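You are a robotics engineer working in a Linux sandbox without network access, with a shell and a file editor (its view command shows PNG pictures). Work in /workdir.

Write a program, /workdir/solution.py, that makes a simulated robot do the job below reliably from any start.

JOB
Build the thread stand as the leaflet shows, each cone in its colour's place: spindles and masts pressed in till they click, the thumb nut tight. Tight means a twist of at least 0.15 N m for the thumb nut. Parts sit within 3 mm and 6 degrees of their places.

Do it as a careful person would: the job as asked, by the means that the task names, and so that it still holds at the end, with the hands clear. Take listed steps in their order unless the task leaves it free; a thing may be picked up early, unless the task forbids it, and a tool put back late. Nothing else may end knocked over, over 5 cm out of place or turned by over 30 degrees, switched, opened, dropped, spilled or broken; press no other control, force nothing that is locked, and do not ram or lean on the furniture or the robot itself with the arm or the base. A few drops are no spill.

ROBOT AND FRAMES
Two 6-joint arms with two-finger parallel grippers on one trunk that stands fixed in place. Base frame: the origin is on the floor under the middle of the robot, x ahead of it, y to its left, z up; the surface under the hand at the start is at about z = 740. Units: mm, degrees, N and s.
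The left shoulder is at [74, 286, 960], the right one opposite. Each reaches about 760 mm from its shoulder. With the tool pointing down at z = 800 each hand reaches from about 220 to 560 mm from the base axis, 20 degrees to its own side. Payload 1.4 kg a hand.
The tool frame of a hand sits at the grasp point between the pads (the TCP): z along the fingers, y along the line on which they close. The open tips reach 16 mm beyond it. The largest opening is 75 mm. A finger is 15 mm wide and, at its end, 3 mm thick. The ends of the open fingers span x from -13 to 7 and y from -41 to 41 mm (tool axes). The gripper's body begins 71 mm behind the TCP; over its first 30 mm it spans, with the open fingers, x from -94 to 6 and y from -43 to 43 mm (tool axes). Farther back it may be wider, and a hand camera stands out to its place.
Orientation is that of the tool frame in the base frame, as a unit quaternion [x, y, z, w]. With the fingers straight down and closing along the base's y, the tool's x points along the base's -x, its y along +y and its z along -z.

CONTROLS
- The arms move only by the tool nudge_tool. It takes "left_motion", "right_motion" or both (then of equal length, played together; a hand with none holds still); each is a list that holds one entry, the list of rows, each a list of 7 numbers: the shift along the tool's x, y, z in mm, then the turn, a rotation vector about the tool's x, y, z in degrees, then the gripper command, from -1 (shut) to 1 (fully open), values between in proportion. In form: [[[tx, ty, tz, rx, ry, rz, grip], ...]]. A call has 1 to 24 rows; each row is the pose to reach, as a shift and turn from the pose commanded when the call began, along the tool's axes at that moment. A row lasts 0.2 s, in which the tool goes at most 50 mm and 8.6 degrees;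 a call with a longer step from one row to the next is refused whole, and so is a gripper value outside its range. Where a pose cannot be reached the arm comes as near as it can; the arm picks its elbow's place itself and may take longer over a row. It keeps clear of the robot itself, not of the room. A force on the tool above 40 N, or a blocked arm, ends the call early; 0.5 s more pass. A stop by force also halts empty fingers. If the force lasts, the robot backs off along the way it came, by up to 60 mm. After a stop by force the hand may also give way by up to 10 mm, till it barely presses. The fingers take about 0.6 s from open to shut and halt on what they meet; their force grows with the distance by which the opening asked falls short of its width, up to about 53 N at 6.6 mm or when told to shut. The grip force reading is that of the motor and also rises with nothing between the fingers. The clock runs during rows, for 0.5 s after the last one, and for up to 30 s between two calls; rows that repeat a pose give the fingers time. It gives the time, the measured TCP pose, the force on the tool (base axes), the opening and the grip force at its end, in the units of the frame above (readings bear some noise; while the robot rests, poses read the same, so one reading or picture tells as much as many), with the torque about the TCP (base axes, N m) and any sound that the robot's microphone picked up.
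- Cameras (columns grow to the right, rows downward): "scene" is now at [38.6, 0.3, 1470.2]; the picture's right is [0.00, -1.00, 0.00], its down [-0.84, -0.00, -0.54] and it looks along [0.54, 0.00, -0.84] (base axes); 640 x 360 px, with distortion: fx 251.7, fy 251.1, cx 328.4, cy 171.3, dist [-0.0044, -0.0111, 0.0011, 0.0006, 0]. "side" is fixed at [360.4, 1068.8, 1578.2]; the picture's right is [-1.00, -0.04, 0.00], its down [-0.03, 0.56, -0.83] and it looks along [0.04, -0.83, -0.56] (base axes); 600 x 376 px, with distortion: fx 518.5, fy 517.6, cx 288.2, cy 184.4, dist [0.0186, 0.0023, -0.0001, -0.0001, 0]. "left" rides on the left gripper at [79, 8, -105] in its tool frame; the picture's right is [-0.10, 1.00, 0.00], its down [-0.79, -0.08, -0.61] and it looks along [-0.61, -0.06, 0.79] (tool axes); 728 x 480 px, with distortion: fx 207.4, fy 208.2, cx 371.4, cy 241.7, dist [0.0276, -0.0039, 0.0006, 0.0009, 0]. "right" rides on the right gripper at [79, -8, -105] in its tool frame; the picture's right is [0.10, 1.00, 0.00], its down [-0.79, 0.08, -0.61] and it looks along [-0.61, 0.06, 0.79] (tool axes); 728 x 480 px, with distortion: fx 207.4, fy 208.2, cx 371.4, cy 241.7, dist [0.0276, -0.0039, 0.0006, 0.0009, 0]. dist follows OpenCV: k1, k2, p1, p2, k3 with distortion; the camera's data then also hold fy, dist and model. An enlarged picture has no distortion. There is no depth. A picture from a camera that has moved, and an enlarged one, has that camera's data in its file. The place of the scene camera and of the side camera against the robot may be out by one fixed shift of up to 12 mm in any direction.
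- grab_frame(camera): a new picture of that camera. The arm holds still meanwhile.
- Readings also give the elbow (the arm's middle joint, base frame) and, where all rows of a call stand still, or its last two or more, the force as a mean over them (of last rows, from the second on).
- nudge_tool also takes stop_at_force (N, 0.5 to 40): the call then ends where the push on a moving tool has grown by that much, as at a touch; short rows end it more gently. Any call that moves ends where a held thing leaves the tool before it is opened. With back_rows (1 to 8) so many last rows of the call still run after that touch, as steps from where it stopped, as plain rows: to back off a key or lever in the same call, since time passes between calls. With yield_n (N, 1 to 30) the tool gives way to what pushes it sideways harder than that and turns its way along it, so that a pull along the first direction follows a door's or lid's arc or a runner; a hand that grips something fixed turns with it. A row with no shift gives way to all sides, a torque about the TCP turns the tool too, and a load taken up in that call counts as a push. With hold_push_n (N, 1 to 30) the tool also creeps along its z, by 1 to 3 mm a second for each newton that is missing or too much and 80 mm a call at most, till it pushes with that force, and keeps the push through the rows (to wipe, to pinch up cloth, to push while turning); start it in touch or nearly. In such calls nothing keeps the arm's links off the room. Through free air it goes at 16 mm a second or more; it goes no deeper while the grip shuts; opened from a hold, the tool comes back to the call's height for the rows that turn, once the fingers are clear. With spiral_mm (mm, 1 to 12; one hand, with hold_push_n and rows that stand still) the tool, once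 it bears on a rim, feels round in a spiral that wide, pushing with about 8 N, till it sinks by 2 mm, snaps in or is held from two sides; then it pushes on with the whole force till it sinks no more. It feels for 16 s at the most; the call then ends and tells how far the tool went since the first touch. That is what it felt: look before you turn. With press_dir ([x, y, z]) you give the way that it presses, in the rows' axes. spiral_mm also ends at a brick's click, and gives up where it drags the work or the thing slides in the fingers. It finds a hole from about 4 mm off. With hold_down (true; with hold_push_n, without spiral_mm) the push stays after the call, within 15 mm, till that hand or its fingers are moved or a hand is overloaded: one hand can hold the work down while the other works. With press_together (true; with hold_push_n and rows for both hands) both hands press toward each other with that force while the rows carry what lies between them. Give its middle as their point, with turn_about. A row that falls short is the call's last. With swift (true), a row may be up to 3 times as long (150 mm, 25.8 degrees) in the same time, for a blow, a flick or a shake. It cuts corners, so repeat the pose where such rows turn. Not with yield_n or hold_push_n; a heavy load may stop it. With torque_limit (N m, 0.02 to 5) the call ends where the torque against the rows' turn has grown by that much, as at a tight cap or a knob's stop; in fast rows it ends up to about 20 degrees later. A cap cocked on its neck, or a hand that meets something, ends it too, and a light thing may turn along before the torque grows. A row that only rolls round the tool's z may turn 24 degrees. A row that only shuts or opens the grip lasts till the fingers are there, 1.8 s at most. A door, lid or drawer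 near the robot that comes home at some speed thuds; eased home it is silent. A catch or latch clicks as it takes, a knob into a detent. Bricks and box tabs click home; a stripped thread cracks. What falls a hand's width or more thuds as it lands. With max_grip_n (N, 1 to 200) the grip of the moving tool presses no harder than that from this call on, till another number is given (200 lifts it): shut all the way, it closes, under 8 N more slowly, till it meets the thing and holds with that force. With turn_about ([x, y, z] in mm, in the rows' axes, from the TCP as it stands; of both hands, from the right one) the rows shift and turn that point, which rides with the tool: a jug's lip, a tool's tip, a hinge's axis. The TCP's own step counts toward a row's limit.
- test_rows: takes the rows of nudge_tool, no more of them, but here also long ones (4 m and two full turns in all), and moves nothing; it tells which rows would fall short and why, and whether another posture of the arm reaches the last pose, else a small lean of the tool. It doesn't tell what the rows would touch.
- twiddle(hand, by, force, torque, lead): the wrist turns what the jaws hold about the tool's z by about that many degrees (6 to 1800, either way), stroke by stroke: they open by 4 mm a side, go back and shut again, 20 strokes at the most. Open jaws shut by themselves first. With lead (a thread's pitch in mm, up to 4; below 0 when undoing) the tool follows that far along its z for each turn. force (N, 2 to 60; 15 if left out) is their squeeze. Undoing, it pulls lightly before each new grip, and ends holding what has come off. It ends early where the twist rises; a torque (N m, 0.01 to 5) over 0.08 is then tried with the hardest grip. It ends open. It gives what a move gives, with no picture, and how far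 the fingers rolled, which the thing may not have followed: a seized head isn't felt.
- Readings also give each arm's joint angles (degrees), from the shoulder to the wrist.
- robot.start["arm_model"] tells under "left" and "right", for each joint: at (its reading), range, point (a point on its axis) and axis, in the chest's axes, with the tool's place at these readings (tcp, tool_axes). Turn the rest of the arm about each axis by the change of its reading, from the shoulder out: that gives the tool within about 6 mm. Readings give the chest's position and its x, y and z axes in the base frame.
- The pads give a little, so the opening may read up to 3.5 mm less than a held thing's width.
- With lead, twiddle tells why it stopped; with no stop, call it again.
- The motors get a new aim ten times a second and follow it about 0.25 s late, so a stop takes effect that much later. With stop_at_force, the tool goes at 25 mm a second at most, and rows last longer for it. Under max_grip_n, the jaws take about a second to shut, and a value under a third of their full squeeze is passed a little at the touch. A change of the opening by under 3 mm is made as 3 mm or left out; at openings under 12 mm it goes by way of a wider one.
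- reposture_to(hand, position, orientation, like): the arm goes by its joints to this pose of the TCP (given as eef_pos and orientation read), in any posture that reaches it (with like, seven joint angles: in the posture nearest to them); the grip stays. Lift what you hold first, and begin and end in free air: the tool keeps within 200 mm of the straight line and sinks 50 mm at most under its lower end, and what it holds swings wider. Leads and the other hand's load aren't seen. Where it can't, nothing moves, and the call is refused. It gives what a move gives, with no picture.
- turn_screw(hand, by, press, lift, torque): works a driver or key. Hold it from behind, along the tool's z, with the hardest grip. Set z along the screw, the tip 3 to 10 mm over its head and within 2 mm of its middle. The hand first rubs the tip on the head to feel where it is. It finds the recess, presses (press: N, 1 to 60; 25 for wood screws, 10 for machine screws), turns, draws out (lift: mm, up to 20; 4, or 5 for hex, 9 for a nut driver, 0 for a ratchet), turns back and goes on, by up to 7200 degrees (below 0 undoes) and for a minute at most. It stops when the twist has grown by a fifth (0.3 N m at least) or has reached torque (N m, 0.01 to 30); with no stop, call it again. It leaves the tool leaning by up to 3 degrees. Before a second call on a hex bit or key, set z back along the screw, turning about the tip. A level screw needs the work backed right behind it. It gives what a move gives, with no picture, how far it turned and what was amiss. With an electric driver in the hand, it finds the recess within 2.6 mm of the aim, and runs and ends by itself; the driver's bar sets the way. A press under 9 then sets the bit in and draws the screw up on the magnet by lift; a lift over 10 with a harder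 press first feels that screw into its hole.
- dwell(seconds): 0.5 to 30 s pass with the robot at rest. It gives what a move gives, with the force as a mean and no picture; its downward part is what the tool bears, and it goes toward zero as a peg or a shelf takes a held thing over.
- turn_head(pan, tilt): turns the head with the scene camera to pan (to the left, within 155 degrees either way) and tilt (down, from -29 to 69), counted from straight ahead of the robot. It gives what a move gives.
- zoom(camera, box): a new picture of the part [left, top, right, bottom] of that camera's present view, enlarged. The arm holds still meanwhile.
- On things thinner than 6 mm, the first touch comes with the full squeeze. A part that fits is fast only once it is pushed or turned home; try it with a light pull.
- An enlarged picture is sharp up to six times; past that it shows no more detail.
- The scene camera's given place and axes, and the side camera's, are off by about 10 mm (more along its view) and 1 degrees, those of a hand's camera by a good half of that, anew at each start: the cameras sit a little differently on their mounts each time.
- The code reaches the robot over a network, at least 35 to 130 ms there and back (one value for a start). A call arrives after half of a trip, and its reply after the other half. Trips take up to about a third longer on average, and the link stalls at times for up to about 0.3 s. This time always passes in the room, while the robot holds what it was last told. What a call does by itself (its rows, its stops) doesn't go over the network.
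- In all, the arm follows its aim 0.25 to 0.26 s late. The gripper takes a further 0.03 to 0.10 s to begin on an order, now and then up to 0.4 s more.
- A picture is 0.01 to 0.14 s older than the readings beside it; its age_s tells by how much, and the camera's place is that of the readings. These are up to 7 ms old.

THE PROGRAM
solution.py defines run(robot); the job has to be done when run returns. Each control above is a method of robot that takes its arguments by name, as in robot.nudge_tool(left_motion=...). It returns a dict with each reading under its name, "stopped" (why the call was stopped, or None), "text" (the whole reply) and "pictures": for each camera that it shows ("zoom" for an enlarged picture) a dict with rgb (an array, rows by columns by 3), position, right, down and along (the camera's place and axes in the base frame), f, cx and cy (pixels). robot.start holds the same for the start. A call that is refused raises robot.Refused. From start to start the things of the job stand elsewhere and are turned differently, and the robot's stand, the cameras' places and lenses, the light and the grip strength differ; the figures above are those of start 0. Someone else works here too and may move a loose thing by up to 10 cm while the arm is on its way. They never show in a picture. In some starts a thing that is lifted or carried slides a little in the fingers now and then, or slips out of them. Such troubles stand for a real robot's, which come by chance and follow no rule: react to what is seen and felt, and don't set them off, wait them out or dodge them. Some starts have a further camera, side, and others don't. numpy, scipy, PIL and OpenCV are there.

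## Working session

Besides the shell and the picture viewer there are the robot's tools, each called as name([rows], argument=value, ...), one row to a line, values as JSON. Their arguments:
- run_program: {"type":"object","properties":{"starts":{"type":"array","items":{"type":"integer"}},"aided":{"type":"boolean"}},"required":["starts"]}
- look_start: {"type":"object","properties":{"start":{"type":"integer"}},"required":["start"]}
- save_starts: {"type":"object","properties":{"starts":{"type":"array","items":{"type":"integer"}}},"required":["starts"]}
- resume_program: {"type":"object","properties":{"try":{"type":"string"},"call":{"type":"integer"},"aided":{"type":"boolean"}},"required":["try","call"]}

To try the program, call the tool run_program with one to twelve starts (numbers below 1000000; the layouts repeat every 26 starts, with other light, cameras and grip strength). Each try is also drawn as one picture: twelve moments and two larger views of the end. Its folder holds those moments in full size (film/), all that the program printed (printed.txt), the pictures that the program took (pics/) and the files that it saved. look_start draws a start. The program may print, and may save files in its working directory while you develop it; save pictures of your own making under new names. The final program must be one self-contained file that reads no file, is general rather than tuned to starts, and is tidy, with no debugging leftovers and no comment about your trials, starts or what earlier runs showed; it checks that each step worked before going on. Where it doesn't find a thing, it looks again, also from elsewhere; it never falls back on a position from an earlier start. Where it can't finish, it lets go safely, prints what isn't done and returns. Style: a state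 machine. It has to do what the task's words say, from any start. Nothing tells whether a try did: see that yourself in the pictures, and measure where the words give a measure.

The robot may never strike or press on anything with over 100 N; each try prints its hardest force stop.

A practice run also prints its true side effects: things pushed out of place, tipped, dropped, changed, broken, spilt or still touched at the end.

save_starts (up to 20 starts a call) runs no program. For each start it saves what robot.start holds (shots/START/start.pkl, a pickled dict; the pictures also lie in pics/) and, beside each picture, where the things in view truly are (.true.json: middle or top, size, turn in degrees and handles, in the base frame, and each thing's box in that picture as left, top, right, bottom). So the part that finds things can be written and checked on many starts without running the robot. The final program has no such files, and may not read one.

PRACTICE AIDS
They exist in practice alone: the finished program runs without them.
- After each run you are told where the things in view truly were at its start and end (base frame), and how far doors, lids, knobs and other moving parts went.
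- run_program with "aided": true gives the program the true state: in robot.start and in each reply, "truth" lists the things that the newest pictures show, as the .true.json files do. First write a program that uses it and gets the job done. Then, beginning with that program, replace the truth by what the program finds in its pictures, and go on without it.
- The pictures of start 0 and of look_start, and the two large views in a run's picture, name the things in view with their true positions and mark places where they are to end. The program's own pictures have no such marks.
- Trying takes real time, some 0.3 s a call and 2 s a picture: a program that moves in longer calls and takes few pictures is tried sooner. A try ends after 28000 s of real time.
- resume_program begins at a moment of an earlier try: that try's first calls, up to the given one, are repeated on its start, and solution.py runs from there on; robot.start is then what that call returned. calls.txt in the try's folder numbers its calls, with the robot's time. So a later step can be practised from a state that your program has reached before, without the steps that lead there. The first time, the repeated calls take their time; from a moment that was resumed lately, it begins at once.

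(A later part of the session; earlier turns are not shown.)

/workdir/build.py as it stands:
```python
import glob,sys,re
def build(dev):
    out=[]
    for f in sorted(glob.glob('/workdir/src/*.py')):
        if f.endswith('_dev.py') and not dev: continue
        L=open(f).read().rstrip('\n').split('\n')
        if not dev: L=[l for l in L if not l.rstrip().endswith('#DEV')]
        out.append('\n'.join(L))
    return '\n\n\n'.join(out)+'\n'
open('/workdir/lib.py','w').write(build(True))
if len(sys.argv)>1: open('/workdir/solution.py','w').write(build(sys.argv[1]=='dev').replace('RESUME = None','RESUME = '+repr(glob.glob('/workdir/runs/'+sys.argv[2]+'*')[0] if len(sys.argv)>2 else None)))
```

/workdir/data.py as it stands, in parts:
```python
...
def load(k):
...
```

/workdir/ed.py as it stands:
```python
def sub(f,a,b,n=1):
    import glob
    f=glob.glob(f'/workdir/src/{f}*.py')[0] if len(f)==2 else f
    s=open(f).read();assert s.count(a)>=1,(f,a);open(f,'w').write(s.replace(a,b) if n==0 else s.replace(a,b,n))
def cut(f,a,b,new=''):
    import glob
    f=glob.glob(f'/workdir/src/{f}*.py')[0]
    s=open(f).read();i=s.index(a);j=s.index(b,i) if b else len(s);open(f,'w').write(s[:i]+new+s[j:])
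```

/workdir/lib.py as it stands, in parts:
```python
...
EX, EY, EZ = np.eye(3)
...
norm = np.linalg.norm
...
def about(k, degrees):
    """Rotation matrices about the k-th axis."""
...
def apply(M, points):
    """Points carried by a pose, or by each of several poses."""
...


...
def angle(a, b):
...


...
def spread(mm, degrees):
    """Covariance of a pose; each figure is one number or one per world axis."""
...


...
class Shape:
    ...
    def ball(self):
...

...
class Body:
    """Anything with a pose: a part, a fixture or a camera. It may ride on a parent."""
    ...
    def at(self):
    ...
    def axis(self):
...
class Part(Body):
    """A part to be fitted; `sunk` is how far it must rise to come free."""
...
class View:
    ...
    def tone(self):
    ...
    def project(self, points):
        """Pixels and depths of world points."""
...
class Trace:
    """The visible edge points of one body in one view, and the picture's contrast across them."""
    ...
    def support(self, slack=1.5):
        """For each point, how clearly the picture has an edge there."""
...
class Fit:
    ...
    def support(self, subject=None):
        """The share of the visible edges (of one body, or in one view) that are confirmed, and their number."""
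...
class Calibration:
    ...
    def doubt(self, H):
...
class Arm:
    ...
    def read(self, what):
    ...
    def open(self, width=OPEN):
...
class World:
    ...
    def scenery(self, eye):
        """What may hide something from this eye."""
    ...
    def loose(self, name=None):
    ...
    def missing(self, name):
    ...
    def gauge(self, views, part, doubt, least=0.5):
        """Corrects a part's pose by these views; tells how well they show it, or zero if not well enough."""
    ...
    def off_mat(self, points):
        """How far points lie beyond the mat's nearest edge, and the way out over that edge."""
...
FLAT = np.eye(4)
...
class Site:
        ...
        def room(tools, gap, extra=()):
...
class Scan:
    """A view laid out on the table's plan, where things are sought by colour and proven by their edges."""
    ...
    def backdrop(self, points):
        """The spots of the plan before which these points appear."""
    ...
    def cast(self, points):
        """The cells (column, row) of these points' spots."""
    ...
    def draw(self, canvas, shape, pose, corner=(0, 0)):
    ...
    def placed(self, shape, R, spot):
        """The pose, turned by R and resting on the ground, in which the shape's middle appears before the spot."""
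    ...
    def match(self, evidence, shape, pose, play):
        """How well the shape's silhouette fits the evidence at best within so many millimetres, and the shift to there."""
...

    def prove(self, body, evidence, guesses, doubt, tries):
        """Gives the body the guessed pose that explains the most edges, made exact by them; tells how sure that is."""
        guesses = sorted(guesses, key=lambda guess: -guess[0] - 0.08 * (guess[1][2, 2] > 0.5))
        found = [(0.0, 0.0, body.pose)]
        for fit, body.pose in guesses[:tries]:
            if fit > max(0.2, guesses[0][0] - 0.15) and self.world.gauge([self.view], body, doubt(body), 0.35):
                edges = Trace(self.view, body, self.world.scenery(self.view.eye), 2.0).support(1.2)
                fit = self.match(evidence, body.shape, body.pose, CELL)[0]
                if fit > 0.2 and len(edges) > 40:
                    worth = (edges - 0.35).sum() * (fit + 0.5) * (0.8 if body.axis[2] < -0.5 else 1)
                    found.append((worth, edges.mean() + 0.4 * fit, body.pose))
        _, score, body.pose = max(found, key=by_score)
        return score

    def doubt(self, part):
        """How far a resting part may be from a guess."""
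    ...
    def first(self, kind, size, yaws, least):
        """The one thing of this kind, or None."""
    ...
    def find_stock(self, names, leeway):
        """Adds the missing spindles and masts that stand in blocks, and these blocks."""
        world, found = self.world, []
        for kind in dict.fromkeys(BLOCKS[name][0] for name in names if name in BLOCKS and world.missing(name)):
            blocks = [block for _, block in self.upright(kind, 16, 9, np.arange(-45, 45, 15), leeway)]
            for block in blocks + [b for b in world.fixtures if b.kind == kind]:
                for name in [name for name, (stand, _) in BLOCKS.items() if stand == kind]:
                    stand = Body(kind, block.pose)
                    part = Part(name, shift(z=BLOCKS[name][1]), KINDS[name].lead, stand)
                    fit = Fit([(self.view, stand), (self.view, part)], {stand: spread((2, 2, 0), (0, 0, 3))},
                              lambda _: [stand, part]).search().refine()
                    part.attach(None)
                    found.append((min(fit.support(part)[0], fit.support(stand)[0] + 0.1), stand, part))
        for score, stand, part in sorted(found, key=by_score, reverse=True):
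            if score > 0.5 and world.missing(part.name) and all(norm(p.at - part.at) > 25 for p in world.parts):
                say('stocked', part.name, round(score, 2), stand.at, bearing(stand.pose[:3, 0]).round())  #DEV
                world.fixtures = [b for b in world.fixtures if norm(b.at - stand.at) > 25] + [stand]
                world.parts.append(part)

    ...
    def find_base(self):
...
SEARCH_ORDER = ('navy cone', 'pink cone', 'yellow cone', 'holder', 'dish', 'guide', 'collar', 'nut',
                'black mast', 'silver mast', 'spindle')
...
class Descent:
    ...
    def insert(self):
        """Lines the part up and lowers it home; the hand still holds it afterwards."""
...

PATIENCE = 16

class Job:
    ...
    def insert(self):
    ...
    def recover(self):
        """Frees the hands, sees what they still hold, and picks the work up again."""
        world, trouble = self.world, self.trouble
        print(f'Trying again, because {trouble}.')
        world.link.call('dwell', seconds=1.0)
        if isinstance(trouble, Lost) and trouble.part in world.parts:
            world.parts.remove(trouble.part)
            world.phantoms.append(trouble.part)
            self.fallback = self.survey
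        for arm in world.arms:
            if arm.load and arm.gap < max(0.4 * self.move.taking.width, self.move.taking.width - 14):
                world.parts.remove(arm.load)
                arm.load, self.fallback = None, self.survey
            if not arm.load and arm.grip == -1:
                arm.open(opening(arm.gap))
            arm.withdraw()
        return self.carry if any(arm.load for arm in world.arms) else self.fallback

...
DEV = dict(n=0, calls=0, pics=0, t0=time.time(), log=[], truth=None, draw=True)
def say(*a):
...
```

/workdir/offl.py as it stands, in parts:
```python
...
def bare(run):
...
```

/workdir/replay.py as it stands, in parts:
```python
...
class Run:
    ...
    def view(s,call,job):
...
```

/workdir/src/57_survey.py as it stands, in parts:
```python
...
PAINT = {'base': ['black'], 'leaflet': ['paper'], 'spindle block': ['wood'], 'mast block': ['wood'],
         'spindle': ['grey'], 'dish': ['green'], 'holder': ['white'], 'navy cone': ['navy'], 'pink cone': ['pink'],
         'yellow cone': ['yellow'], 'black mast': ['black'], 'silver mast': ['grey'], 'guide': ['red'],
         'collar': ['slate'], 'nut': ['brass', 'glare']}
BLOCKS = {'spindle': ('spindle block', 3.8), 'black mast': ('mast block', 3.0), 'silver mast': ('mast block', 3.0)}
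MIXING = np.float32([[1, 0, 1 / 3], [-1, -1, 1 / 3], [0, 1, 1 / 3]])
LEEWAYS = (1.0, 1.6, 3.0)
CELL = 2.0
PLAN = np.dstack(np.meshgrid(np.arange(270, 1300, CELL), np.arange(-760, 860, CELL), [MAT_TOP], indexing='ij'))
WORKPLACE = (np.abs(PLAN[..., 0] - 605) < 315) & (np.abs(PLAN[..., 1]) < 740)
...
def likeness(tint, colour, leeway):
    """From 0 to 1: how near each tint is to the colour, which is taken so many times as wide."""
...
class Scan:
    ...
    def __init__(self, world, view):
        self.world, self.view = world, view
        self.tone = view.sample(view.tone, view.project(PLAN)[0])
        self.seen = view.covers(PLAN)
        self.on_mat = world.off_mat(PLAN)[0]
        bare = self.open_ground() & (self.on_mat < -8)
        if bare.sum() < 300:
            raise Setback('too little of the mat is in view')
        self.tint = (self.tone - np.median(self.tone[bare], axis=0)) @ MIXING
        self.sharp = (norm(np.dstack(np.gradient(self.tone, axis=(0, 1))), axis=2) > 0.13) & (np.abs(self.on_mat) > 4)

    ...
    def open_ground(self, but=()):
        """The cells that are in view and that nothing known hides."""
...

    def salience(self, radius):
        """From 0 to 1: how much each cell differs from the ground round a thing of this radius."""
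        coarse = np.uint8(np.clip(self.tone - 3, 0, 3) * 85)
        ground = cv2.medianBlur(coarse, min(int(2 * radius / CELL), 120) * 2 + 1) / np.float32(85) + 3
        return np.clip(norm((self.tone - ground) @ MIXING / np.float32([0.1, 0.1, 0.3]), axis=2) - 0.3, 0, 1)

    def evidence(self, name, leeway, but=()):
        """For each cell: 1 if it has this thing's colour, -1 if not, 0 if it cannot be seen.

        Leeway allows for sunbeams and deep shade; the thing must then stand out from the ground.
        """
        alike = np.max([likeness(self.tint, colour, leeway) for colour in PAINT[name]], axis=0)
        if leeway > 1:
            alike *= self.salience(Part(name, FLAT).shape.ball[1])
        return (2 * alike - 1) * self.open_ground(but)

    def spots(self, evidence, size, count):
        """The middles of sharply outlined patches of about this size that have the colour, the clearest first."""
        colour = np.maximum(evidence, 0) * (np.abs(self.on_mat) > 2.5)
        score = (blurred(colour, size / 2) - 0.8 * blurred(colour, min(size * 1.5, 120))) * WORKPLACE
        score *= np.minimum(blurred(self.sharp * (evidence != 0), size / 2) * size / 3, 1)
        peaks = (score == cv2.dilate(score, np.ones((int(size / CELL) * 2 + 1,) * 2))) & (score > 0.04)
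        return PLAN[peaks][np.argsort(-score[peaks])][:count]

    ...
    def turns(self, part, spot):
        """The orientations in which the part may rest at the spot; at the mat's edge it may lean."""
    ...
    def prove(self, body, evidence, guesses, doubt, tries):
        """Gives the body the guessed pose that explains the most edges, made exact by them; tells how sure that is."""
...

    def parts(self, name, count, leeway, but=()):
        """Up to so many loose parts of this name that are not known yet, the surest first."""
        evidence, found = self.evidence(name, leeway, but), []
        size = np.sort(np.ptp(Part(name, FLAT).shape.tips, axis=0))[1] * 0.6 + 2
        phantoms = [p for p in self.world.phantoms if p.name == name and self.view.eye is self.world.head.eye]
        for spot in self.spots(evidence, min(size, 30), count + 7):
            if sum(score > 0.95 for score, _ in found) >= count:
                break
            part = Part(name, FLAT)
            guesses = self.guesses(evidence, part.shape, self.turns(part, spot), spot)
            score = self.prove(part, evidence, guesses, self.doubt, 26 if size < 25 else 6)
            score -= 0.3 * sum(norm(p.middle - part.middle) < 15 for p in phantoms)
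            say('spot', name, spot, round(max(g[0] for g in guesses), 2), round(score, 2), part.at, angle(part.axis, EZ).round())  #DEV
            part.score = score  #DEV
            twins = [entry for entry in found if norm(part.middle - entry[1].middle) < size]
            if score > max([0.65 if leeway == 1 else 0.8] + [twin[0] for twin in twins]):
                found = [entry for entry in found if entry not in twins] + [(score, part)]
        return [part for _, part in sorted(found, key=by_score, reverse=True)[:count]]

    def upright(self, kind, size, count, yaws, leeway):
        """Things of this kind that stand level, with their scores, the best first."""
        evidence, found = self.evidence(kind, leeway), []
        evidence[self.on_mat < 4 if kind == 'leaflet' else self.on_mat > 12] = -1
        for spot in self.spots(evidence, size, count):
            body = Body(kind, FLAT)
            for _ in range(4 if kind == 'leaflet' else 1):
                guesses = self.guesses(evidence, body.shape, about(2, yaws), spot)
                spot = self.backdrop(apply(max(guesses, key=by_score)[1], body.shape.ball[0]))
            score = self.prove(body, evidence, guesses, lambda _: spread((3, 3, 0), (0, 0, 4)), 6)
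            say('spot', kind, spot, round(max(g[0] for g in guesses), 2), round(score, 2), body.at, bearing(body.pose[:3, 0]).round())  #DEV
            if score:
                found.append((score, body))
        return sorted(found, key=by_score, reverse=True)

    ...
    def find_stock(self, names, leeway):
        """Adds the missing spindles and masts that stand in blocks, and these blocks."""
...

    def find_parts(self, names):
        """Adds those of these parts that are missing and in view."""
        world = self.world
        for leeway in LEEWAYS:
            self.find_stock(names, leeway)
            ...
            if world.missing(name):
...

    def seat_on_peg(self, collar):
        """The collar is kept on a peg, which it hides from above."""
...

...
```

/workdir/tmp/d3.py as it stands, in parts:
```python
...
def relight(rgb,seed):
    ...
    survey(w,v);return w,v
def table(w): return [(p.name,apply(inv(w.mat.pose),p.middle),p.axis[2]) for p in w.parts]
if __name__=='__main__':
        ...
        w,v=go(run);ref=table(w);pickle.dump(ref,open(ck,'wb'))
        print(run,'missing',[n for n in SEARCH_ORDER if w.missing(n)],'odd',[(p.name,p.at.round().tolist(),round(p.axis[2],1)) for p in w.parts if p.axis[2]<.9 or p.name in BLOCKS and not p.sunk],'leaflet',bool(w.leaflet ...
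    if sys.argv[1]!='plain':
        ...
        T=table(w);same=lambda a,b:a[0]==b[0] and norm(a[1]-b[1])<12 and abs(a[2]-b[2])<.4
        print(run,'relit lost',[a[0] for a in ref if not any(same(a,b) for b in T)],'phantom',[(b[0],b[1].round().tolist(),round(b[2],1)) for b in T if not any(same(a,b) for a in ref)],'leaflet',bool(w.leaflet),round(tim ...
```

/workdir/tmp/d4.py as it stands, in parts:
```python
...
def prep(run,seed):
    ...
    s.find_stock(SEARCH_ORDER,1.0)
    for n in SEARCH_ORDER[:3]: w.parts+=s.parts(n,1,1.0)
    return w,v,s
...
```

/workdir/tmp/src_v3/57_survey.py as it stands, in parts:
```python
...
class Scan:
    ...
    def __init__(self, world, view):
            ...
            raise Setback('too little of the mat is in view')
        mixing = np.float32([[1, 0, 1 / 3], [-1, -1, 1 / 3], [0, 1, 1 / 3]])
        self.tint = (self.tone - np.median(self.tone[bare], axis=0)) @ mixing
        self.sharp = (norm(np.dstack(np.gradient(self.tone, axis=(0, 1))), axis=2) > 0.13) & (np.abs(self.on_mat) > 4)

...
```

View /workdir/tmp/v.png

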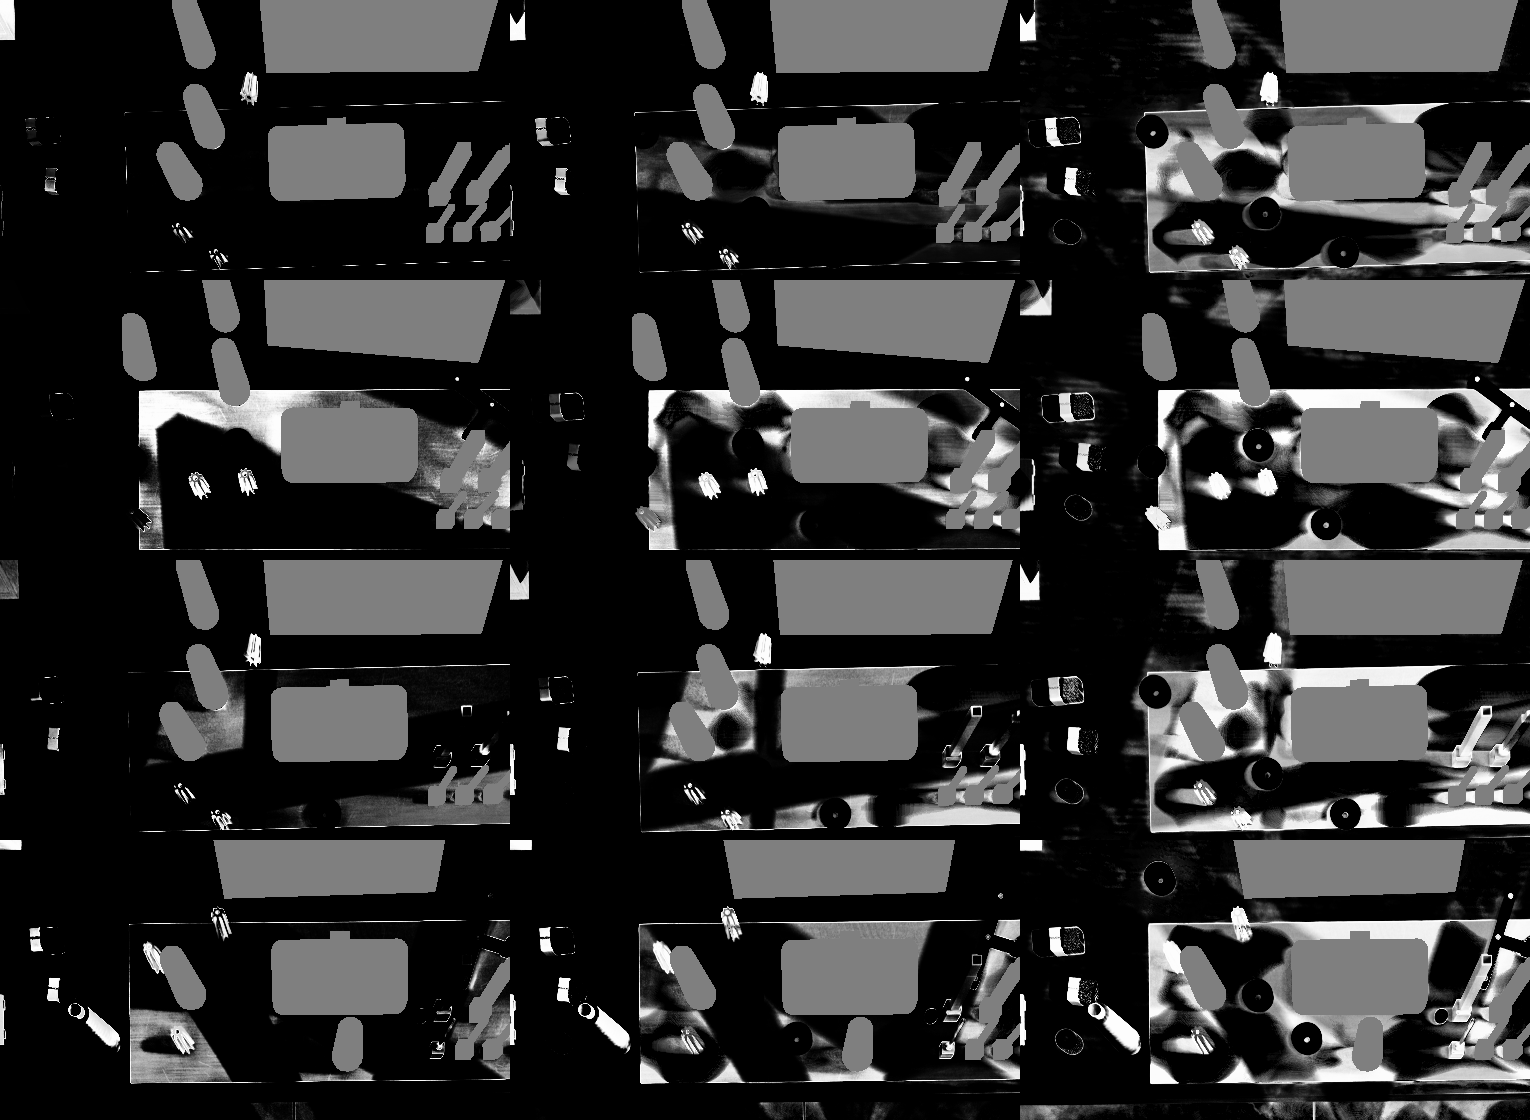

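```bash
cd /workdir && python3 - <<'EOF'
from ed import sub
import re
s=open('src/57_survey.py').read()
a=s.index('    def salience(');b=s.index('    def spots(')
s=s[:a]+'''    def evidence(self, name, leeway, but=()):
        """For each cell: 1 if it has this thing's colour, -1 if not, 0 if it cannot be seen.

        Leeway allows for sunbeams and deep shade; the cell must then lie between sharp edges.
        """
        alike = np.max([likeness(self.tint, colour, leeway) for colour in PAINT[name]], axis=0)
        if leeway > 1:
            disc = cv2.getStructuringElement(cv2.MORPH_ELLIPSE, (int(Part(name, FLAT).shape.ball[1] / CELL) | 1,) * 2)
            alike *= cv2.morphologyEx(np.uint8(self.sharp), cv2.MORPH_CLOSE, disc)
        return (2 * alike - 1) * self.open_ground(but)

'''+s[b:]
a=s.index('    def parts(');b=s.index('    def upright(')
s=s[:a]+'''    def parts(self, name, leeway, but=()):
        """Loose parts of this name that are not known yet, with their scores."""
        evidence, count, found = self.evidence(name, leeway, but), self.world.missing(name), []
        size = np.sort(np.ptp(Part(name, FLAT).shape.tips, axis=0))[1] * 0.6 + 2
        phantoms = [p for p in self.world.phantoms if p.name == name and self.view.eye is self.world.head.eye]
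        for spot in self.spots(evidence, min(size, 30), count + int(4 + 3 * leeway)):
            if sum(score > 0.95 for score, _ in found) >= count:
                break
            part = Part(name, FLAT)
            guesses = self.guesses(evidence, part.shape, self.turns(part, spot), spot)
            score = self.prove(part, evidence, guesses, self.doubt, 26 if size < 25 else 6)
            score -= 0.3 * sum(norm(p.middle - part.middle) < 15 for p in phantoms) + 0.03 * (leeway - 1) + 0.08 * len(but)
            say('spot', name, leeway, len(but), spot, round(max(g[0] for g in guesses), 2), round(score, 2), part.at, angle(part.axis, EZ).round())  #DEV
            part.score = score  #DEV
            twins = [entry for entry in found if norm(part.middle - entry[1].middle) < size]
            if score > max([PLAUSIBLE] + [twin[0] for twin in twins]):
                found = [entry for entry in found if entry not in twins] + [(score, part)]
        return found

'''+s[b:]
a=s.index('    def find_parts(');b=s.index('    def seat_on_peg(')
s=s[:a]+'''    def adopt(self, found, least):
        """Adds the best of these finds, as far as parts are missing and have room."""
        world = self.world
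        for score, part in sorted(found, key=by_score, reverse=True):
            if score > least and world.missing(part.name) and all(norm(p.middle - part.middle) > 16 for p in world.loose()):
                world.parts.append(part)

    def find_parts(self, names):
        """Adds those of these parts that are missing and in view; a doubtful find counts only if no sure one turns up."""
        world, found = self.world, []
        for leeway in LEEWAYS:
            self.find_stock(names, leeway)
        for leeway, name, but in itertools.product(LEEWAYS, names, ([], [world.base])):
            if world.missing(name) and not (but and PAINT[name] == PAINT['base']):
                found += self.parts(name, leeway, but)
                self.adopt(found, SURE)
        self.adopt(found, PLAUSIBLE)
        for collar in world.loose('collar'):
            self.seat_on_peg(collar)

'''+s[b:]
s=s.replace('''MIXING = np.float32([[1, 0, 1 / 3], [-1, -1, 1 / 3], [0, 1, 1 / 3]])
LEEWAYS = (1.0, 1.6, 3.0)
''','''LEEWAYS = (1.0, 1.6, 3.0)
PLAUSIBLE, SURE = 0.65, 0.86
''').replace('''        self.tint = (self.tone - np.median(self.tone[bare], axis=0)) @ MIXING
''','''        mixing = np.float32([[1, 0, 1 / 3], [-1, -1, 1 / 3], [0, 1, 1 / 3]])
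        self.tint = (self.tone - np.median(self.tone[bare], axis=0)) @ mixing
''')
open('src/57_survey.py','w').write(s)
sub('70','''            world.phantoms.append(trouble.part)
            self.fallback = self.survey
''','''            world.phantoms.append(trouble.part)
            misled = sum(p.name == trouble.part.name for p in world.phantoms)
            self.fallback = self.survey if misled % 3 else self.search
''')
sub('70','PATIENCE = 16','PATIENCE = 20')
EOF
grep -n "Lost(" src/*.py; python3 build.py
sed -i "s/w.parts+=s.parts(n,1,1.0)/s.adopt(s.parts(n,1.0),.65)/" tmp/d4.py
python3 - <<'EOF'
s=open('/workdir/tmp/d3.py').read()
s=s.replace("round(p.axis[2],1)) for p in w.parts if p.axis[2]<.9 or p.name in BLOCKS and not p.sunk]","float(round(p.axis[2],1)),float(round(getattr(p,'score',0),2))) for p in w.parts if p.axis[2]<.9 or p.name in BLOCKS and not p.sunk or getattr(p,'score',1)<.88]")
s=s.replace("round(b[2],1))","float(round(b[2],1)),float(round(b[3],2)))").replace("p.axis[2]) for p in w.parts]","p.axis[2],getattr(p,'score',0)) for p in w.parts]")
open('/workdir/tmp/d3.py','w').write(s)
EOF
rm tmp/ref_*; export OMP_NUM_THREADS=1 OPENBLAS_NUM_THREADS=1
(timeout 560 python3 tmp/d3.py 0 044_start253 044_start260 044_start261 044_start272 044_start262 > tmp/a.txt 2>&1 &) ; timeout 560 python3 tmp/d3.py 0 044_start249 044_start264 044_start298 044_start266 > tmp/b.txt 2>&1; sleep 10; cat tmp/a.txt tmp/b.txt
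```

```text
src/60_steps.py:3:class Lost(Setback):
src/60_steps.py:105:        raise Lost(part)
src/60_steps.py:286:        raise Lost(dish, 'is out of reach')
src/60_steps.py:291:        raise Lost(dish)
src/70_machine.py:109:            raise Lost(parts[0], 'cannot be gripped where it seems to lie')
src/70_machine.py:139:            raise Lost(part)
src/95_dev.py:104:            job.trouble = Lost(part) if part else None
044_start253 missing [] odd [('holder', [682.0, 190.0, 749.0], 1.0, 0.8700000047683716)] leaflet True 26
044_start253 relit lost [] phantom [] leaflet True 91
044_start260 missing [] odd [] leaflet True 18
044_start260 relit lost [] phantom [] leaflet True 31
044_start261 missing [] odd [] leaflet True 10
044_start261 relit lost ['navy cone'] phantom [('navy cone', [146.0, 208.0, 52.0], 1.0, 1.1200000047683716)] leaflet True 12
044_start272 missing [] odd [('holder', [664.0, 141.0, 757.0], -0.1, 0.9300000071525574)] leaflet True 18
044_start272 relit lost [] phantom [] leaflet True 63
044_start262 missing [] odd [] leaflet True 10
044_start262 relit lost ['silver mast'] phantom [] leaflet True 95
044_start249 missing [] odd [('holder', [699.0, 99.0, 762.0], -0.1, 0.9399999976158142), ('holder', [666.0, 2.0, 756.0], 0.9, 0.8700000047683716)] leaflet True 53
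044_start249 relit lost [] phantom [] leaflet True 77
044_start264 missing [] odd [('yellow cone', [672.0, 348.0, 768.0], -0.1, 0.8899999856948853)] leaflet True 10
044_start264 relit lost ['collar'] phantom [] leaflet True 88
044_start298 missing [] odd [('holder', [661.0, 134.0, 757.0], -0.1, 0.9200000166893005), ('holder', [394.0, 262.0, 749.0], 1.0, 0.8700000047683716)] leaflet True 59
044_start298 relit lost [] phantom [] leaflet True 74
044_start266 missing [] odd [('navy cone', [682.0, 390.0, 768.0], -0.1, 0.9300000071525574), ('nut', [333.0, -122.0, 752.0], -0.0, 1.100000023841858)] leaflet True 8
044_start266 relit lost [] phantom [] leaflet True 77
```

```bash
cd /workdir && cat > tmp/d5.py <<'EOF'
import sys;sys.path.insert(0,'/workdir');sys.path.insert(0,'/workdir/tmp')
from d3 import *
w,v=bare('044_start249');s=Scan(w,v);s.find_base();w.leaflet=s.first('leaflet',120,np.arange(-40,41,4),0.0)
ims=[]
for lw in LEEWAYS:
    e=s.evidence('holder',lw);sp=s.spots(e,16,30);k=norm(sp-(710,5,749),axis=1).argmin();part=Part('holder',FLAT)
    g=s.guesses(e,part.shape,s.turns(part,sp[k]),sp[k]);print(lw,k,sp[k])
    for fit,pose in sorted(g,key=lambda x:-x[0]-0.08*(x[1][2,2]>.5))[:8]:
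        part.pose=pose;ok=w.gauge([v],part,s.doubt(part),.35);ed=Trace(v,part,w.scenery(v.eye),2.0).support(1.2)
        f2=s.match(e,part.shape,part.pose,CELL)[0]
        print('  ',round(fit,2),pose[:3,3].round(),round(angle(pose[:3,2],EZ)),'->',part.at.round(),round(angle(part.axis,EZ)),round(ed.mean(),2),len(ed),round(f2,2),round((ed-.35).sum()*(f2+.5),1), round(w.off_mat(part.at)[0]))
        if lw==1.6:
            u,vv=v.project(np.array([675,5,770.]))[0].astype(int)
            ims.append(draw(v,[part],sc=3,flip=False)[3*vv-150:3*vv+150,3*u-100:3*u+100])
cv2.imwrite('tmp/v.png',np.hstack(ims))
EOF
cat > tmp/d6.py <<'EOF'
import sys;sys.path.insert(0,'/workdir');sys.path.insert(0,'/workdir/tmp')
from d3 import *
for run,key in (('044_start262',('block','stocked')),('044_start264',('collar',))):
    w,v=bare(run);v.rgb=relight(v.rgb,int(run[-3:]));v.__dict__.pop('tone',None)
    s=Scan(w,v);s.find_base();w.leaflet=s.first('leaflet',120,np.arange(-40,41,4),0.0)
    def say(*a):
        t=' '.join(map(str,a))
        if any(k in t for k in key) and (a[0]!='spot' or a[-3]>0.3 or a[-5 if 'block' in t else -5][1]<-280 ): print(t)
    lib.say=say
    s.find_parts(['spindle','black mast','silver mast'] if run[-1]=='4' else [])
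    if run[-1]=='4': s.find_parts(['collar'])
    else:
        for lw in LEEWAYS: print(lw);s.find_stock(SEARCH_ORDER,lw)
    lib.say=lambda *a:None
EOF
export OMP_NUM_THREADS=1 OPENBLAS_NUM_THREADS=1
(python3 tmp/d6.py > tmp/a.txt 2>&1 &) ; python3 tmp/d5.py; sleep 30; cat tmp/a.txt | cut -c1-150
```

```text
1.0 14 [714.   2. 749.]
   0.03 [678.   2. 749.] 0 -> [680.   2. 749.] 2 0.69 294 0.09 59.7 -17
   0.03 [674.   4. 753.] 13 -> [674.   2. 753.] 13 0.62 326 0.06 49.8 -23
   0.02 [670.   4. 756.] 23 -> [671.   2. 756.] 24 0.71 340 0.06 67.1 -26
   0.04 [668.   7. 766.] 95 -> [669.   3. 766.] 94 0.58 256 0.11 35.9 -28
   0.04 [668.  -5. 766.] 95 -> [670.   2. 767.] 92 0.58 262 0.08 35.0 -27
   0.02 [708.   7. 766.] 95 -> [708.   5. 766.] 95 0.46 294 0.03 17.6 11
   0.02 [666.   4. 766.] 95 -> [669.   2. 767.] 94 0.58 241 0.11 33.9 -28
   0.01 [678.  -0. 794.] 180 -> [681.   2. 795.] 178 0.46 258 0.02 14.2 -16
1.6 6 [718.   2. 749.]
   0.41 [680.   4. 749.] 0 -> [681.   2. 749.] 1 0.71 289 0.5 105.7 -16
   0.41 [674.   4. 753.] 13 -> [674.   2. 753.] 13 0.62 326 0.45 84.0 -23
   0.4 [666.   2. 756.] 23 -> [669.   2. 756.] 26 0.7 344 0.43 112.4 -28
   0.44 [666.   9. 766.] 95 -> [668.   3. 767.] 94 0.56 256 0.52 55.7 -29
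   0.43 [666.  -3. 766.] 95 -> [669.   1. 767.] 94 0.55 254 0.49 50.7 -28
   0.42 [664.   4. 766.] 95 -> [663.   2. 766.] 91 0.52 264 0.49 44.0 -34
   0.39 [708.   7. 766.] 95 -> [708.   5. 766.] 95 0.46 294 0.41 30.1 11
   0.36 [708.  -3. 766.] 95 -> [707.   1. 766.] 98 0.45 319 0.39 29.6 10
3.0 3 [718.   2. 749.]
   0.67 [666.   2. 756.] 23 -> [669.   2. 756.] 26 0.7 344 0.64 138.2 -28
   0.67 [672.   2. 753.] 13 -> [672.   2. 753.] 14 0.63 328 0.7 112.3 -25
   0.66 [680.   2. 749.] 0 -> [681.   2. 749.] 1 0.72 287 0.69 127.5 -16
   0.64 [668.   2. 766.] 95 -> [669.   2. 766.] 94 0.6 255 0.67 73.6 -28
   0.64 [666.  -3. 766.] 95 -> [669.   1. 767.] 94 0.55 254 0.66 59.5 -28
   0.63 [666.   9. 766.] 95 -> [668.   3. 767.] 94 0.56 256 0.69 65.1 -29
   0.62 [708.   7. 766.] 95 -> [708.   5. 766.] 95 0.46 294 0.65 37.9 11
   0.58 [709.   2. 766.] 95 -> [708.   5. 766.] 99 0.45 299 0.66 35.3 11
1.0
spot spindle block [ 452. -128.  749.] 0.43 0.94 [ 448.09 -126.09  749.  ] -1.0
spot spindle block [ 450. -182.  749.] 0.39 0.9 [ 447.39 -181.16  749.  ] -1.0
stocked spindle 0.72 [ 447.54 -181.03  749.  ] -1.0
stocked spindle 0.64 [ 448.26 -125.98  749.  ] -1.0
1.6
spot mast block [ 530. -136.  749.] 0.38 0.65 [ 522.83 -136.92  749.  ] -0.0
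spot spindle block [ 450. -238.  749.] 0.42 0.85 [ 446.74 -236.18  749.  ] -1.0
spot spindle block [ 528. -134.  749.] 0.38 0.58 [ 524.32 -135.44  749.  ] 1.0
stocked spindle 0.7 [ 446.87 -236.11  749.  ] -1.0
stocked black mast 0.68 [ 522.94 -136.73  749.  ] -2.0
3.0
spot mast block [524. 426. 749.] 0.56 0.63 [515.29 416.58 749.  ] -43.0
spot collar 1.0 0 [ 582. -342.  749.] 0.66 0.64 [ 578.95 -326.44  759.91] 90.0
spot collar 1.0 0 [ 608. -314.  749.] 0.53 0.58 [ 587.08 -312.25  759.88] 90.0
spot collar 1.0 0 [ 384. -426.  749.] -0.08 0.0 [0. 0. 0.] 0.0
spot collar 1.0 1 [ 582. -342.  749.] 0.66 0.56 [ 578.95 -326.44  759.91] 90.0
spot collar 1.0 1 [ 608. -314.  749.] 0.53 0.5 [ 587.08 -312.25  759.88] 90.0
spot collar 1.0 1 [ 384. -426.  749.] -0.08 -0.08 [0. 0. 0.] 0.0
spot collar 1.6 0 [448. 146. 749.] 0.5 0.89 [446.29 154.3  759.91] 90.0
spot collar 1.6 0 [442. 240. 749.] 0.47 0.61 [438.4  237.73 759.92] 90.0
spot collar 1.6 0 [ 388. -418.  749.] 0.42 0.54 [ 386.48 -422.57  748.77] 0.0
spot collar 1.6 0 [ 606. -316.  749.] 0.57 -0.02 [0. 0. 0.] 0.0
spot collar 1.6 0 [ 586. -352.  749.] 0.04 -0.02 [0. 0. 0.] 0.0
spot collar 1.6 0 [ 386. -282.  749.] 0.25 -0.02 [0. 0. 0.] 0.0
spot collar 1.6 0 [ 446. -732.  749.] 0.45 0.62 [ 446.17 -726.59  750.87] 90.0
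```

View /workdir/tmp/v.png

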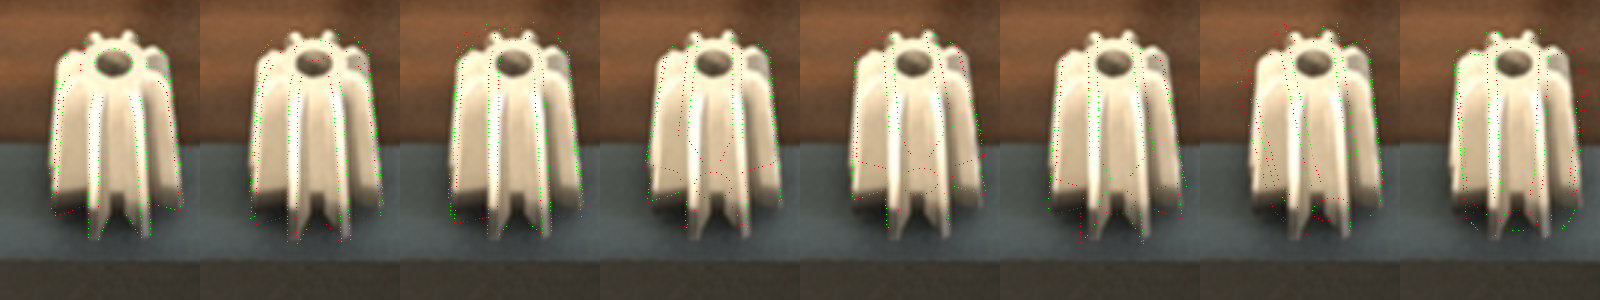

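```bash
cd /workdir && python3 - <<'EOF'
from ed import sub
sub('57','''                if fit > 0.2 and len(edges) > 40:
''','''                if fit > 0.2 and len(edges) > 40 and self.can_rest(body):
''')
sub('57','''    def prove(self, body''','''    def can_rest(self, body):
        """A thing stands or lies, unless the mat's edge is under its foot."""
        tips = apply(body.pose, body.shape.tips)
        beyond = self.world.off_mat(tips[tips[:, 2] < tips[:, 2].min() + 18])[0]
        return not 0.5 < abs(body.axis[2]) < 0.98 or beyond.min() < 3 and beyond.max() > -3

    def prove(self, body''')
sub('57','''        for spot in self.spots(evidence, min(size, 30), count + int(4 + 3 * leeway)):
            if sum(score > 0.95 for score, _ in found) >= count:
                break
''','''        for spot in self.spots(evidence, min(size, 30), count + int(7 * leeway)):
            if sum(score > 0.95 for score, _ in found) >= count:
                break
            if but and norm(spot - but[0].middle) > but[0].shape.ball[1] + size:
                continue
''')
sub('57','''self.upright(kind, 16, 9, np.arange''','''self.upright(kind, 16, int(9 * leeway), np.arange''')
EOF
python3 build.py; cat > tmp/d7.py <<'EOF'
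import sys;sys.path.insert(0,'/workdir');sys.path.insert(0,'/workdir/tmp')
from d3 import *
run='044_start264';w,v=bare(run);v.rgb=relight(v.rgb,264);v.__dict__.pop('tone',None)
s=Scan(w,v);s.find_base();s.find_parts(['spindle','black mast','silver mast']);ims=[]
ref=pickle.load(open(f'tmp/ref_{run}.pkl','rb'));t=[apply(w.mat.pose,r[1]) for r in ref if r[0]=='collar'][0];print(t,s.backdrop(t))
for lw in LEEWAYS:
    e=s.evidence('collar',lw);sp=s.spots(e,14,30);k=norm(sp-s.backdrop(t),axis=1).argmin();part=Part('collar',FLAT)
    g=s.guesses(e,part.shape,s.turns(part,sp[k]),sp[k]);sc=s.prove(part,e,g,s.doubt,26);print(lw,k,sp[k],max(x[0] for x in g),sc,part.at,part.axis)
    c=np.int32(s.cast(t));ims.append(cv2.cvtColor(cv2.resize(np.uint8((e[c[1]-20:c[1]+20,c[0]-20:c[0]+20][::-1,::-1]+1)*127),(300,300),interpolation=0),cv2.COLOR_GRAY2BGR))
u,vv=v.project(t)[0].astype(int);ims.append(draw(v,[part],sc=3,flip=False)[3*vv-150:3*vv+150,3*u-150:3*u+150])
cv2.imwrite('tmp/v.png',np.hstack(ims))
EOF
export OMP_NUM_THREADS=1 OPENBLAS_NUM_THREADS=1
(timeout 300 python3 tmp/d3.py 0 044_start262 > tmp/a.txt 2>&1 &) ; python3 tmp/d7.py; sleep 25; cat tmp/a.txt
```

```text
[ 386.52 -424.15  760.97] [ 392.22 -431.13  749.  ]
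1.0 15 [ 384. -426.  749.] -0.08181990186373393 0.0 [0. 0. 0.] [0. 0. 1.]
1.6 7 [ 388. -418.  749.] 0.4213035504023234 0.55317205 [ 386.48 -422.57  748.77] [ 0. -0.  1.]
3.0 1 [ 388. -420.  749.] 0.6871388753255209 0.6819651 [ 386.48 -422.57  748.77] [ 0. -0.  1.]
```

View /workdir/tmp/v.png

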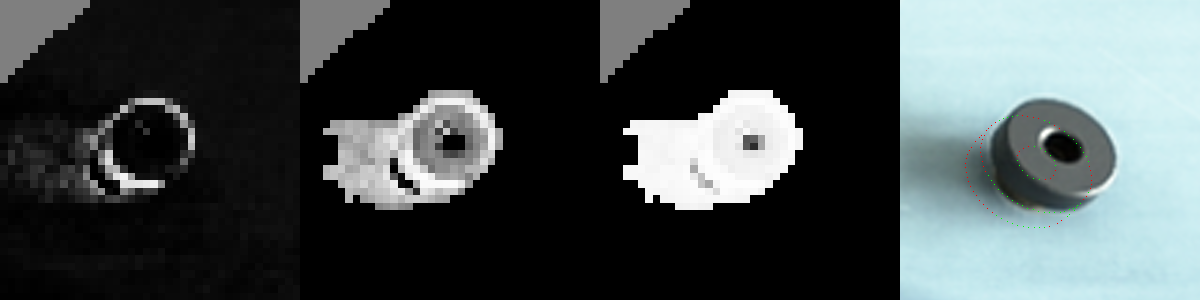

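```bash
cd /workdir && python3 - <<'EOF'
from ed import sub
sub('57','''guesses, self.doubt, 26 if size < 25 else 6)''','''guesses, lambda body: self.doubt(body) * leeway, 26 if size < 25 else 6)''')
EOF
python3 build.py; export OMP_NUM_THREADS=1 OPENBLAS_NUM_THREADS=1
A=$(ls runs | grep -E "^(039|040|033)_" | awk 'NR%2==0'); B=$(ls runs | grep -E "^(039|040|033)_" | awk 'NR%2==1')
(timeout 550 python3 tmp/d3.py plain 044_start249 $A > tmp/a.txt 2>&1 &) ; timeout 550 python3 tmp/d3.py plain $B > tmp/b.txt 2>&1;  timeout 100 python3 tmp/d3.py 0 044_start264 >> tmp/b.txt; cat tmp/a.txt tmp/b.txt | sed -E 's/(\.[0-9]{2})[0-9]+/\1/g; s/\.0([],])/\1/g'
```

```text
044_start262 relit lost ['silver mast'] phantom [] leaflet True 102
0.93)] leaflet True 48
033_start201 missing [] odd [] leaflet True 15
033_start203 missing [] odd [] leaflet True 10
033_start205 missing [] odd [] leaflet True 10
033_start207 missing [] odd [] leaflet True 10
033_start209 missing [] odd [] leaflet True 10
033_start211 missing [] odd [] leaflet True 10
039_start225 missing [] odd [('nut', [300, -184, 752], -0, 1.09)] leaflet True 24
039_start227 missing [] odd [] leaflet True 12
039_start229 missing [] odd [] leaflet True 10
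039_start231 missing [] odd [] leaflet True 9
039_start233 missing [] odd [] leaflet True 9
039_start235 missing [] odd [] leaflet True 9
040_start237 missing [] odd [] leaflet True 10
040_start239 missing [] odd [('nut', [315, -433, 746], 0.7, 1.12)] leaflet True 11
040_start241 missing [] odd [('pink cone', [620, 458, 768], -0.1, 1.02)] leaflet True 9
040_start243 missing [] odd [('yellow cone', [667, 236, 768], -0.1, 0.89)] leaflet True 12
040_start245 missing [] odd [('navy cone', [470, 390, 768], -0.1, 1.02)] leaflet True 13
040_start247 missing [] odd [] leaflet True 12
033_start200 missing [] odd [] leaflet True 16
033_start202 missing [] odd [] leaflet True 17
033_start204 missing [] odd [] leaflet True 17
033_start206 missing [] odd [('yellow cone', [666, 308, 768], -0.1, 0.97)] leaflet True 15
033_start208 missing [] odd [] leaflet True 17
033_start210 missing [] odd [] leaflet True 10
039_start224 missing [] odd [] leaflet True 21
039_start226 missing [] odd [] leaflet True 11
039_start228 missing [] odd [] leaflet True 9
039_start230 missing [] odd [] leaflet True 9
039_start232 missing [] odd [('yellow cone', [667, 335, 768], -0.1, 0.89)] leaflet True 11
039_start234 missing [] odd [] leaflet True 12
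040_start236 missing [] odd [] leaflet True 8
040_start238 missing [] odd [('yellow cone', [681, 373, 768], -0.1, 0.87)] leaflet True 9
040_start240 missing [] odd [('navy cone', [652, 386, 768], -0.1, 0.93), ('nut', [296, -124, 752], -0, 1.0)] leaflet True 23
040_start242 missing [] odd [] leaflet True 11
040_start244 missing [] odd [] leaflet True 12
040_start246 missing [] odd [('holder', [652, 104, 757], -0.1, 0.93)] leaflet True 20
044_start264 relit lost ['collar'] phantom [('collar', [-49, -671, 2], 0, 0.72)] leaflet True 60
```

```bash
cd /workdir && cat > tmp/d8.py <<'EOF'
import sys;sys.path.insert(0,'/workdir');sys.path.insert(0,'/workdir/tmp')
from d3 import *
run='044_start262';w,v=bare(run);v.rgb=relight(v.rgb,262);v.__dict__.pop('tone',None)
s=Scan(w,v);s.find_base();s.find_stock(SEARCH_ORDER,1.0);s.find_stock(SEARCH_ORDER,1.6);ims=[]
ref=pickle.load(open(f'tmp/ref_{run}.pkl','rb'));t=[apply(w.mat.pose,r[1]) for r in ref if r[0]=='silver mast'][0];t[2]=760;print(t,s.backdrop(t))
for lw in LEEWAYS:
    e=s.evidence('mast block',lw);e[s.on_mat>12]=-1;sp=s.spots(e,16,30);k=norm(sp-s.backdrop(t),axis=1).argmin();part=Body('mast block',FLAT)
    g=s.guesses(e,part.shape,about(2,np.arange(-45,45,15)),sp[k]);sc=s.prove(part,e,g,lambda _: spread((3, 3, 0), (0, 0, 4)),6);print(lw,k,sp[k],max(x[0] for x in g),sc,part.at,part.axis)
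    c=np.int32(s.cast(t));ims.append(cv2.cvtColor(cv2.resize(np.uint8((e[c[1]-30:c[1]+30,c[0]-30:c[0]+30][::-1,::-1]+1)*127),(300,300),interpolation=0),cv2.COLOR_GRAY2BGR))
u,vv=v.project(t)[0].astype(int);ims.append(draw(v,[part],sc=2,flip=False)[2*vv-150:2*vv+150,2*u-150:2*u+150])
cv2.imwrite('tmp/v2.png',np.hstack(ims))
EOF
export OMP_NUM_THREADS=1 OPENBLAS_NUM_THREADS=1
(python3 tmp/d8.py > tmp/a.txt 2>&1 &) ; python3 tmp/d7.py; sleep 3; cat tmp/a.txt; python3 -c "
import cv2,numpy as np
cv2.imwrite('tmp/v.png',np.vstack([cv2.imread('tmp/v.png'),cv2.imread('tmp/v2.png')]))"
```

```text
[ 386.52 -424.15  760.97] [ 392.22 -431.13  749.  ]
1.0 15 [ 384. -426.  749.] -0.08181990186373393 0.0 [0. 0. 0.] [0. 0. 1.]
1.6 7 [ 388. -418.  749.] 0.4213035504023234 0.55317205 [ 386.48 -422.57  748.77] [ 0. -0.  1.]
3.0 1 [ 388. -420.  749.] 0.6871388753255209 0.6819651 [ 386.48 -422.57  748.77] [ 0. -0.  1.]
[ 522.04 -211.97  760.  ] [ 529.26 -215.34  749.  ]
1.0 0 [ 538. -208.  749.] 0.10251517097155254 0.0 [0. 0. 0.] [0. 0. 1.]
1.6 0 [ 540. -208.  749.] 0.17459774017333984 0.0 [0. 0. 0.] [0. 0. 1.]
3.0 0 [ 536. -204.  749.] 0.4452909231185913 0.0 [0. 0. 0.] [0. 0. 1.]
```

View /workdir/tmp/v.png

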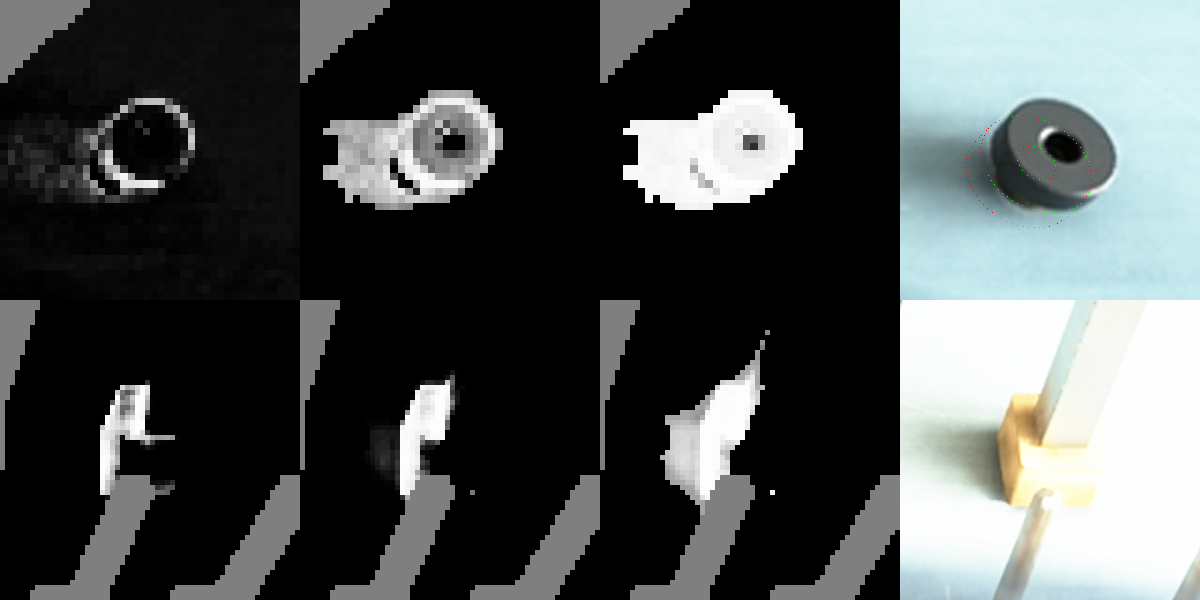

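```bash
cd /workdir && cat > tmp/d7.py <<'EOF'
import sys;sys.path.insert(0,'/workdir');sys.path.insert(0,'/workdir/tmp')
from d3 import *
run='044_start264';w,v=bare(run);v.rgb=relight(v.rgb,264);v.__dict__.pop('tone',None)
s=Scan(w,v);s.find_base();s.find_parts(['spindle','black mast','silver mast']);ims=[]
ref=pickle.load(open(f'tmp/ref_{run}.pkl','rb'));t=[apply(w.mat.pose,r[1]) for r in ref if r[0]=='collar'][0];print(t,s.backdrop(t))
for lw in LEEWAYS[1:]:
  for k2 in (1,lw,lw*lw):
    e=s.evidence('collar',lw);sp=s.spots(e,14,30);k=norm(sp-s.backdrop(t),axis=1).argmin();part=Part('collar',FLAT)
    g=s.guesses(e,part.shape,s.turns(part,sp[k]),sp[k]);sc=s.prove(part,e,g,lambda b:s.doubt(b)*k2,26);print(lw,k2,k,sp[k],max(x[0] for x in g),sc,part.at,part.axis)
part.pose=s.placed(part.shape,np.eye(3),s.backdrop(t));print(part.at,w.gauge([v],part,s.doubt(part),.35),part.at,s.match(e,part.shape,part.pose,CELL))
EOF
python3 tmp/d7.py
```

```text
[ 386.52 -424.15  760.97] [ 392.22 -431.13  749.  ]
1.6 1 7 [ 388. -418.  749.] 0.4213035504023234 0.55317205 [ 386.48 -422.57  748.77] [ 0. -0.  1.]
1.6 1.6 7 [ 388. -418.  749.] 0.4213035504023234 0.52552414 [ 386.39 -422.79  748.77] [ 0. -0.  1.]
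1.6 2.5600000000000005 7 [ 388. -418.  749.] 0.4213035504023234 0.53645027 [ 386.24 -422.95  748.77] [ 0. -0.  1.]
3.0 1 1 [ 388. -420.  749.] 0.6871388753255209 0.6819651 [ 386.48 -422.57  748.77] [ 0. -0.  1.]
3.0 3.0 1 [ 388. -420.  749.] 0.6871388753255209 0.731225 [ 387.08 -417.32  759.99] [-0.07 -1.    0.  ]
3.0 9.0 1 [ 388. -420.  749.] 0.6871388753255209 1.0969906 [ 390.39 -428.75  748.82] [ 0.01 -0.01  1.  ]
[ 390.47 -428.99  748.7 ] 0.8654342293739319 [ 390.44 -428.99  748.7 ] (0.6915628910064697, array([2., 0., 0.]))
```

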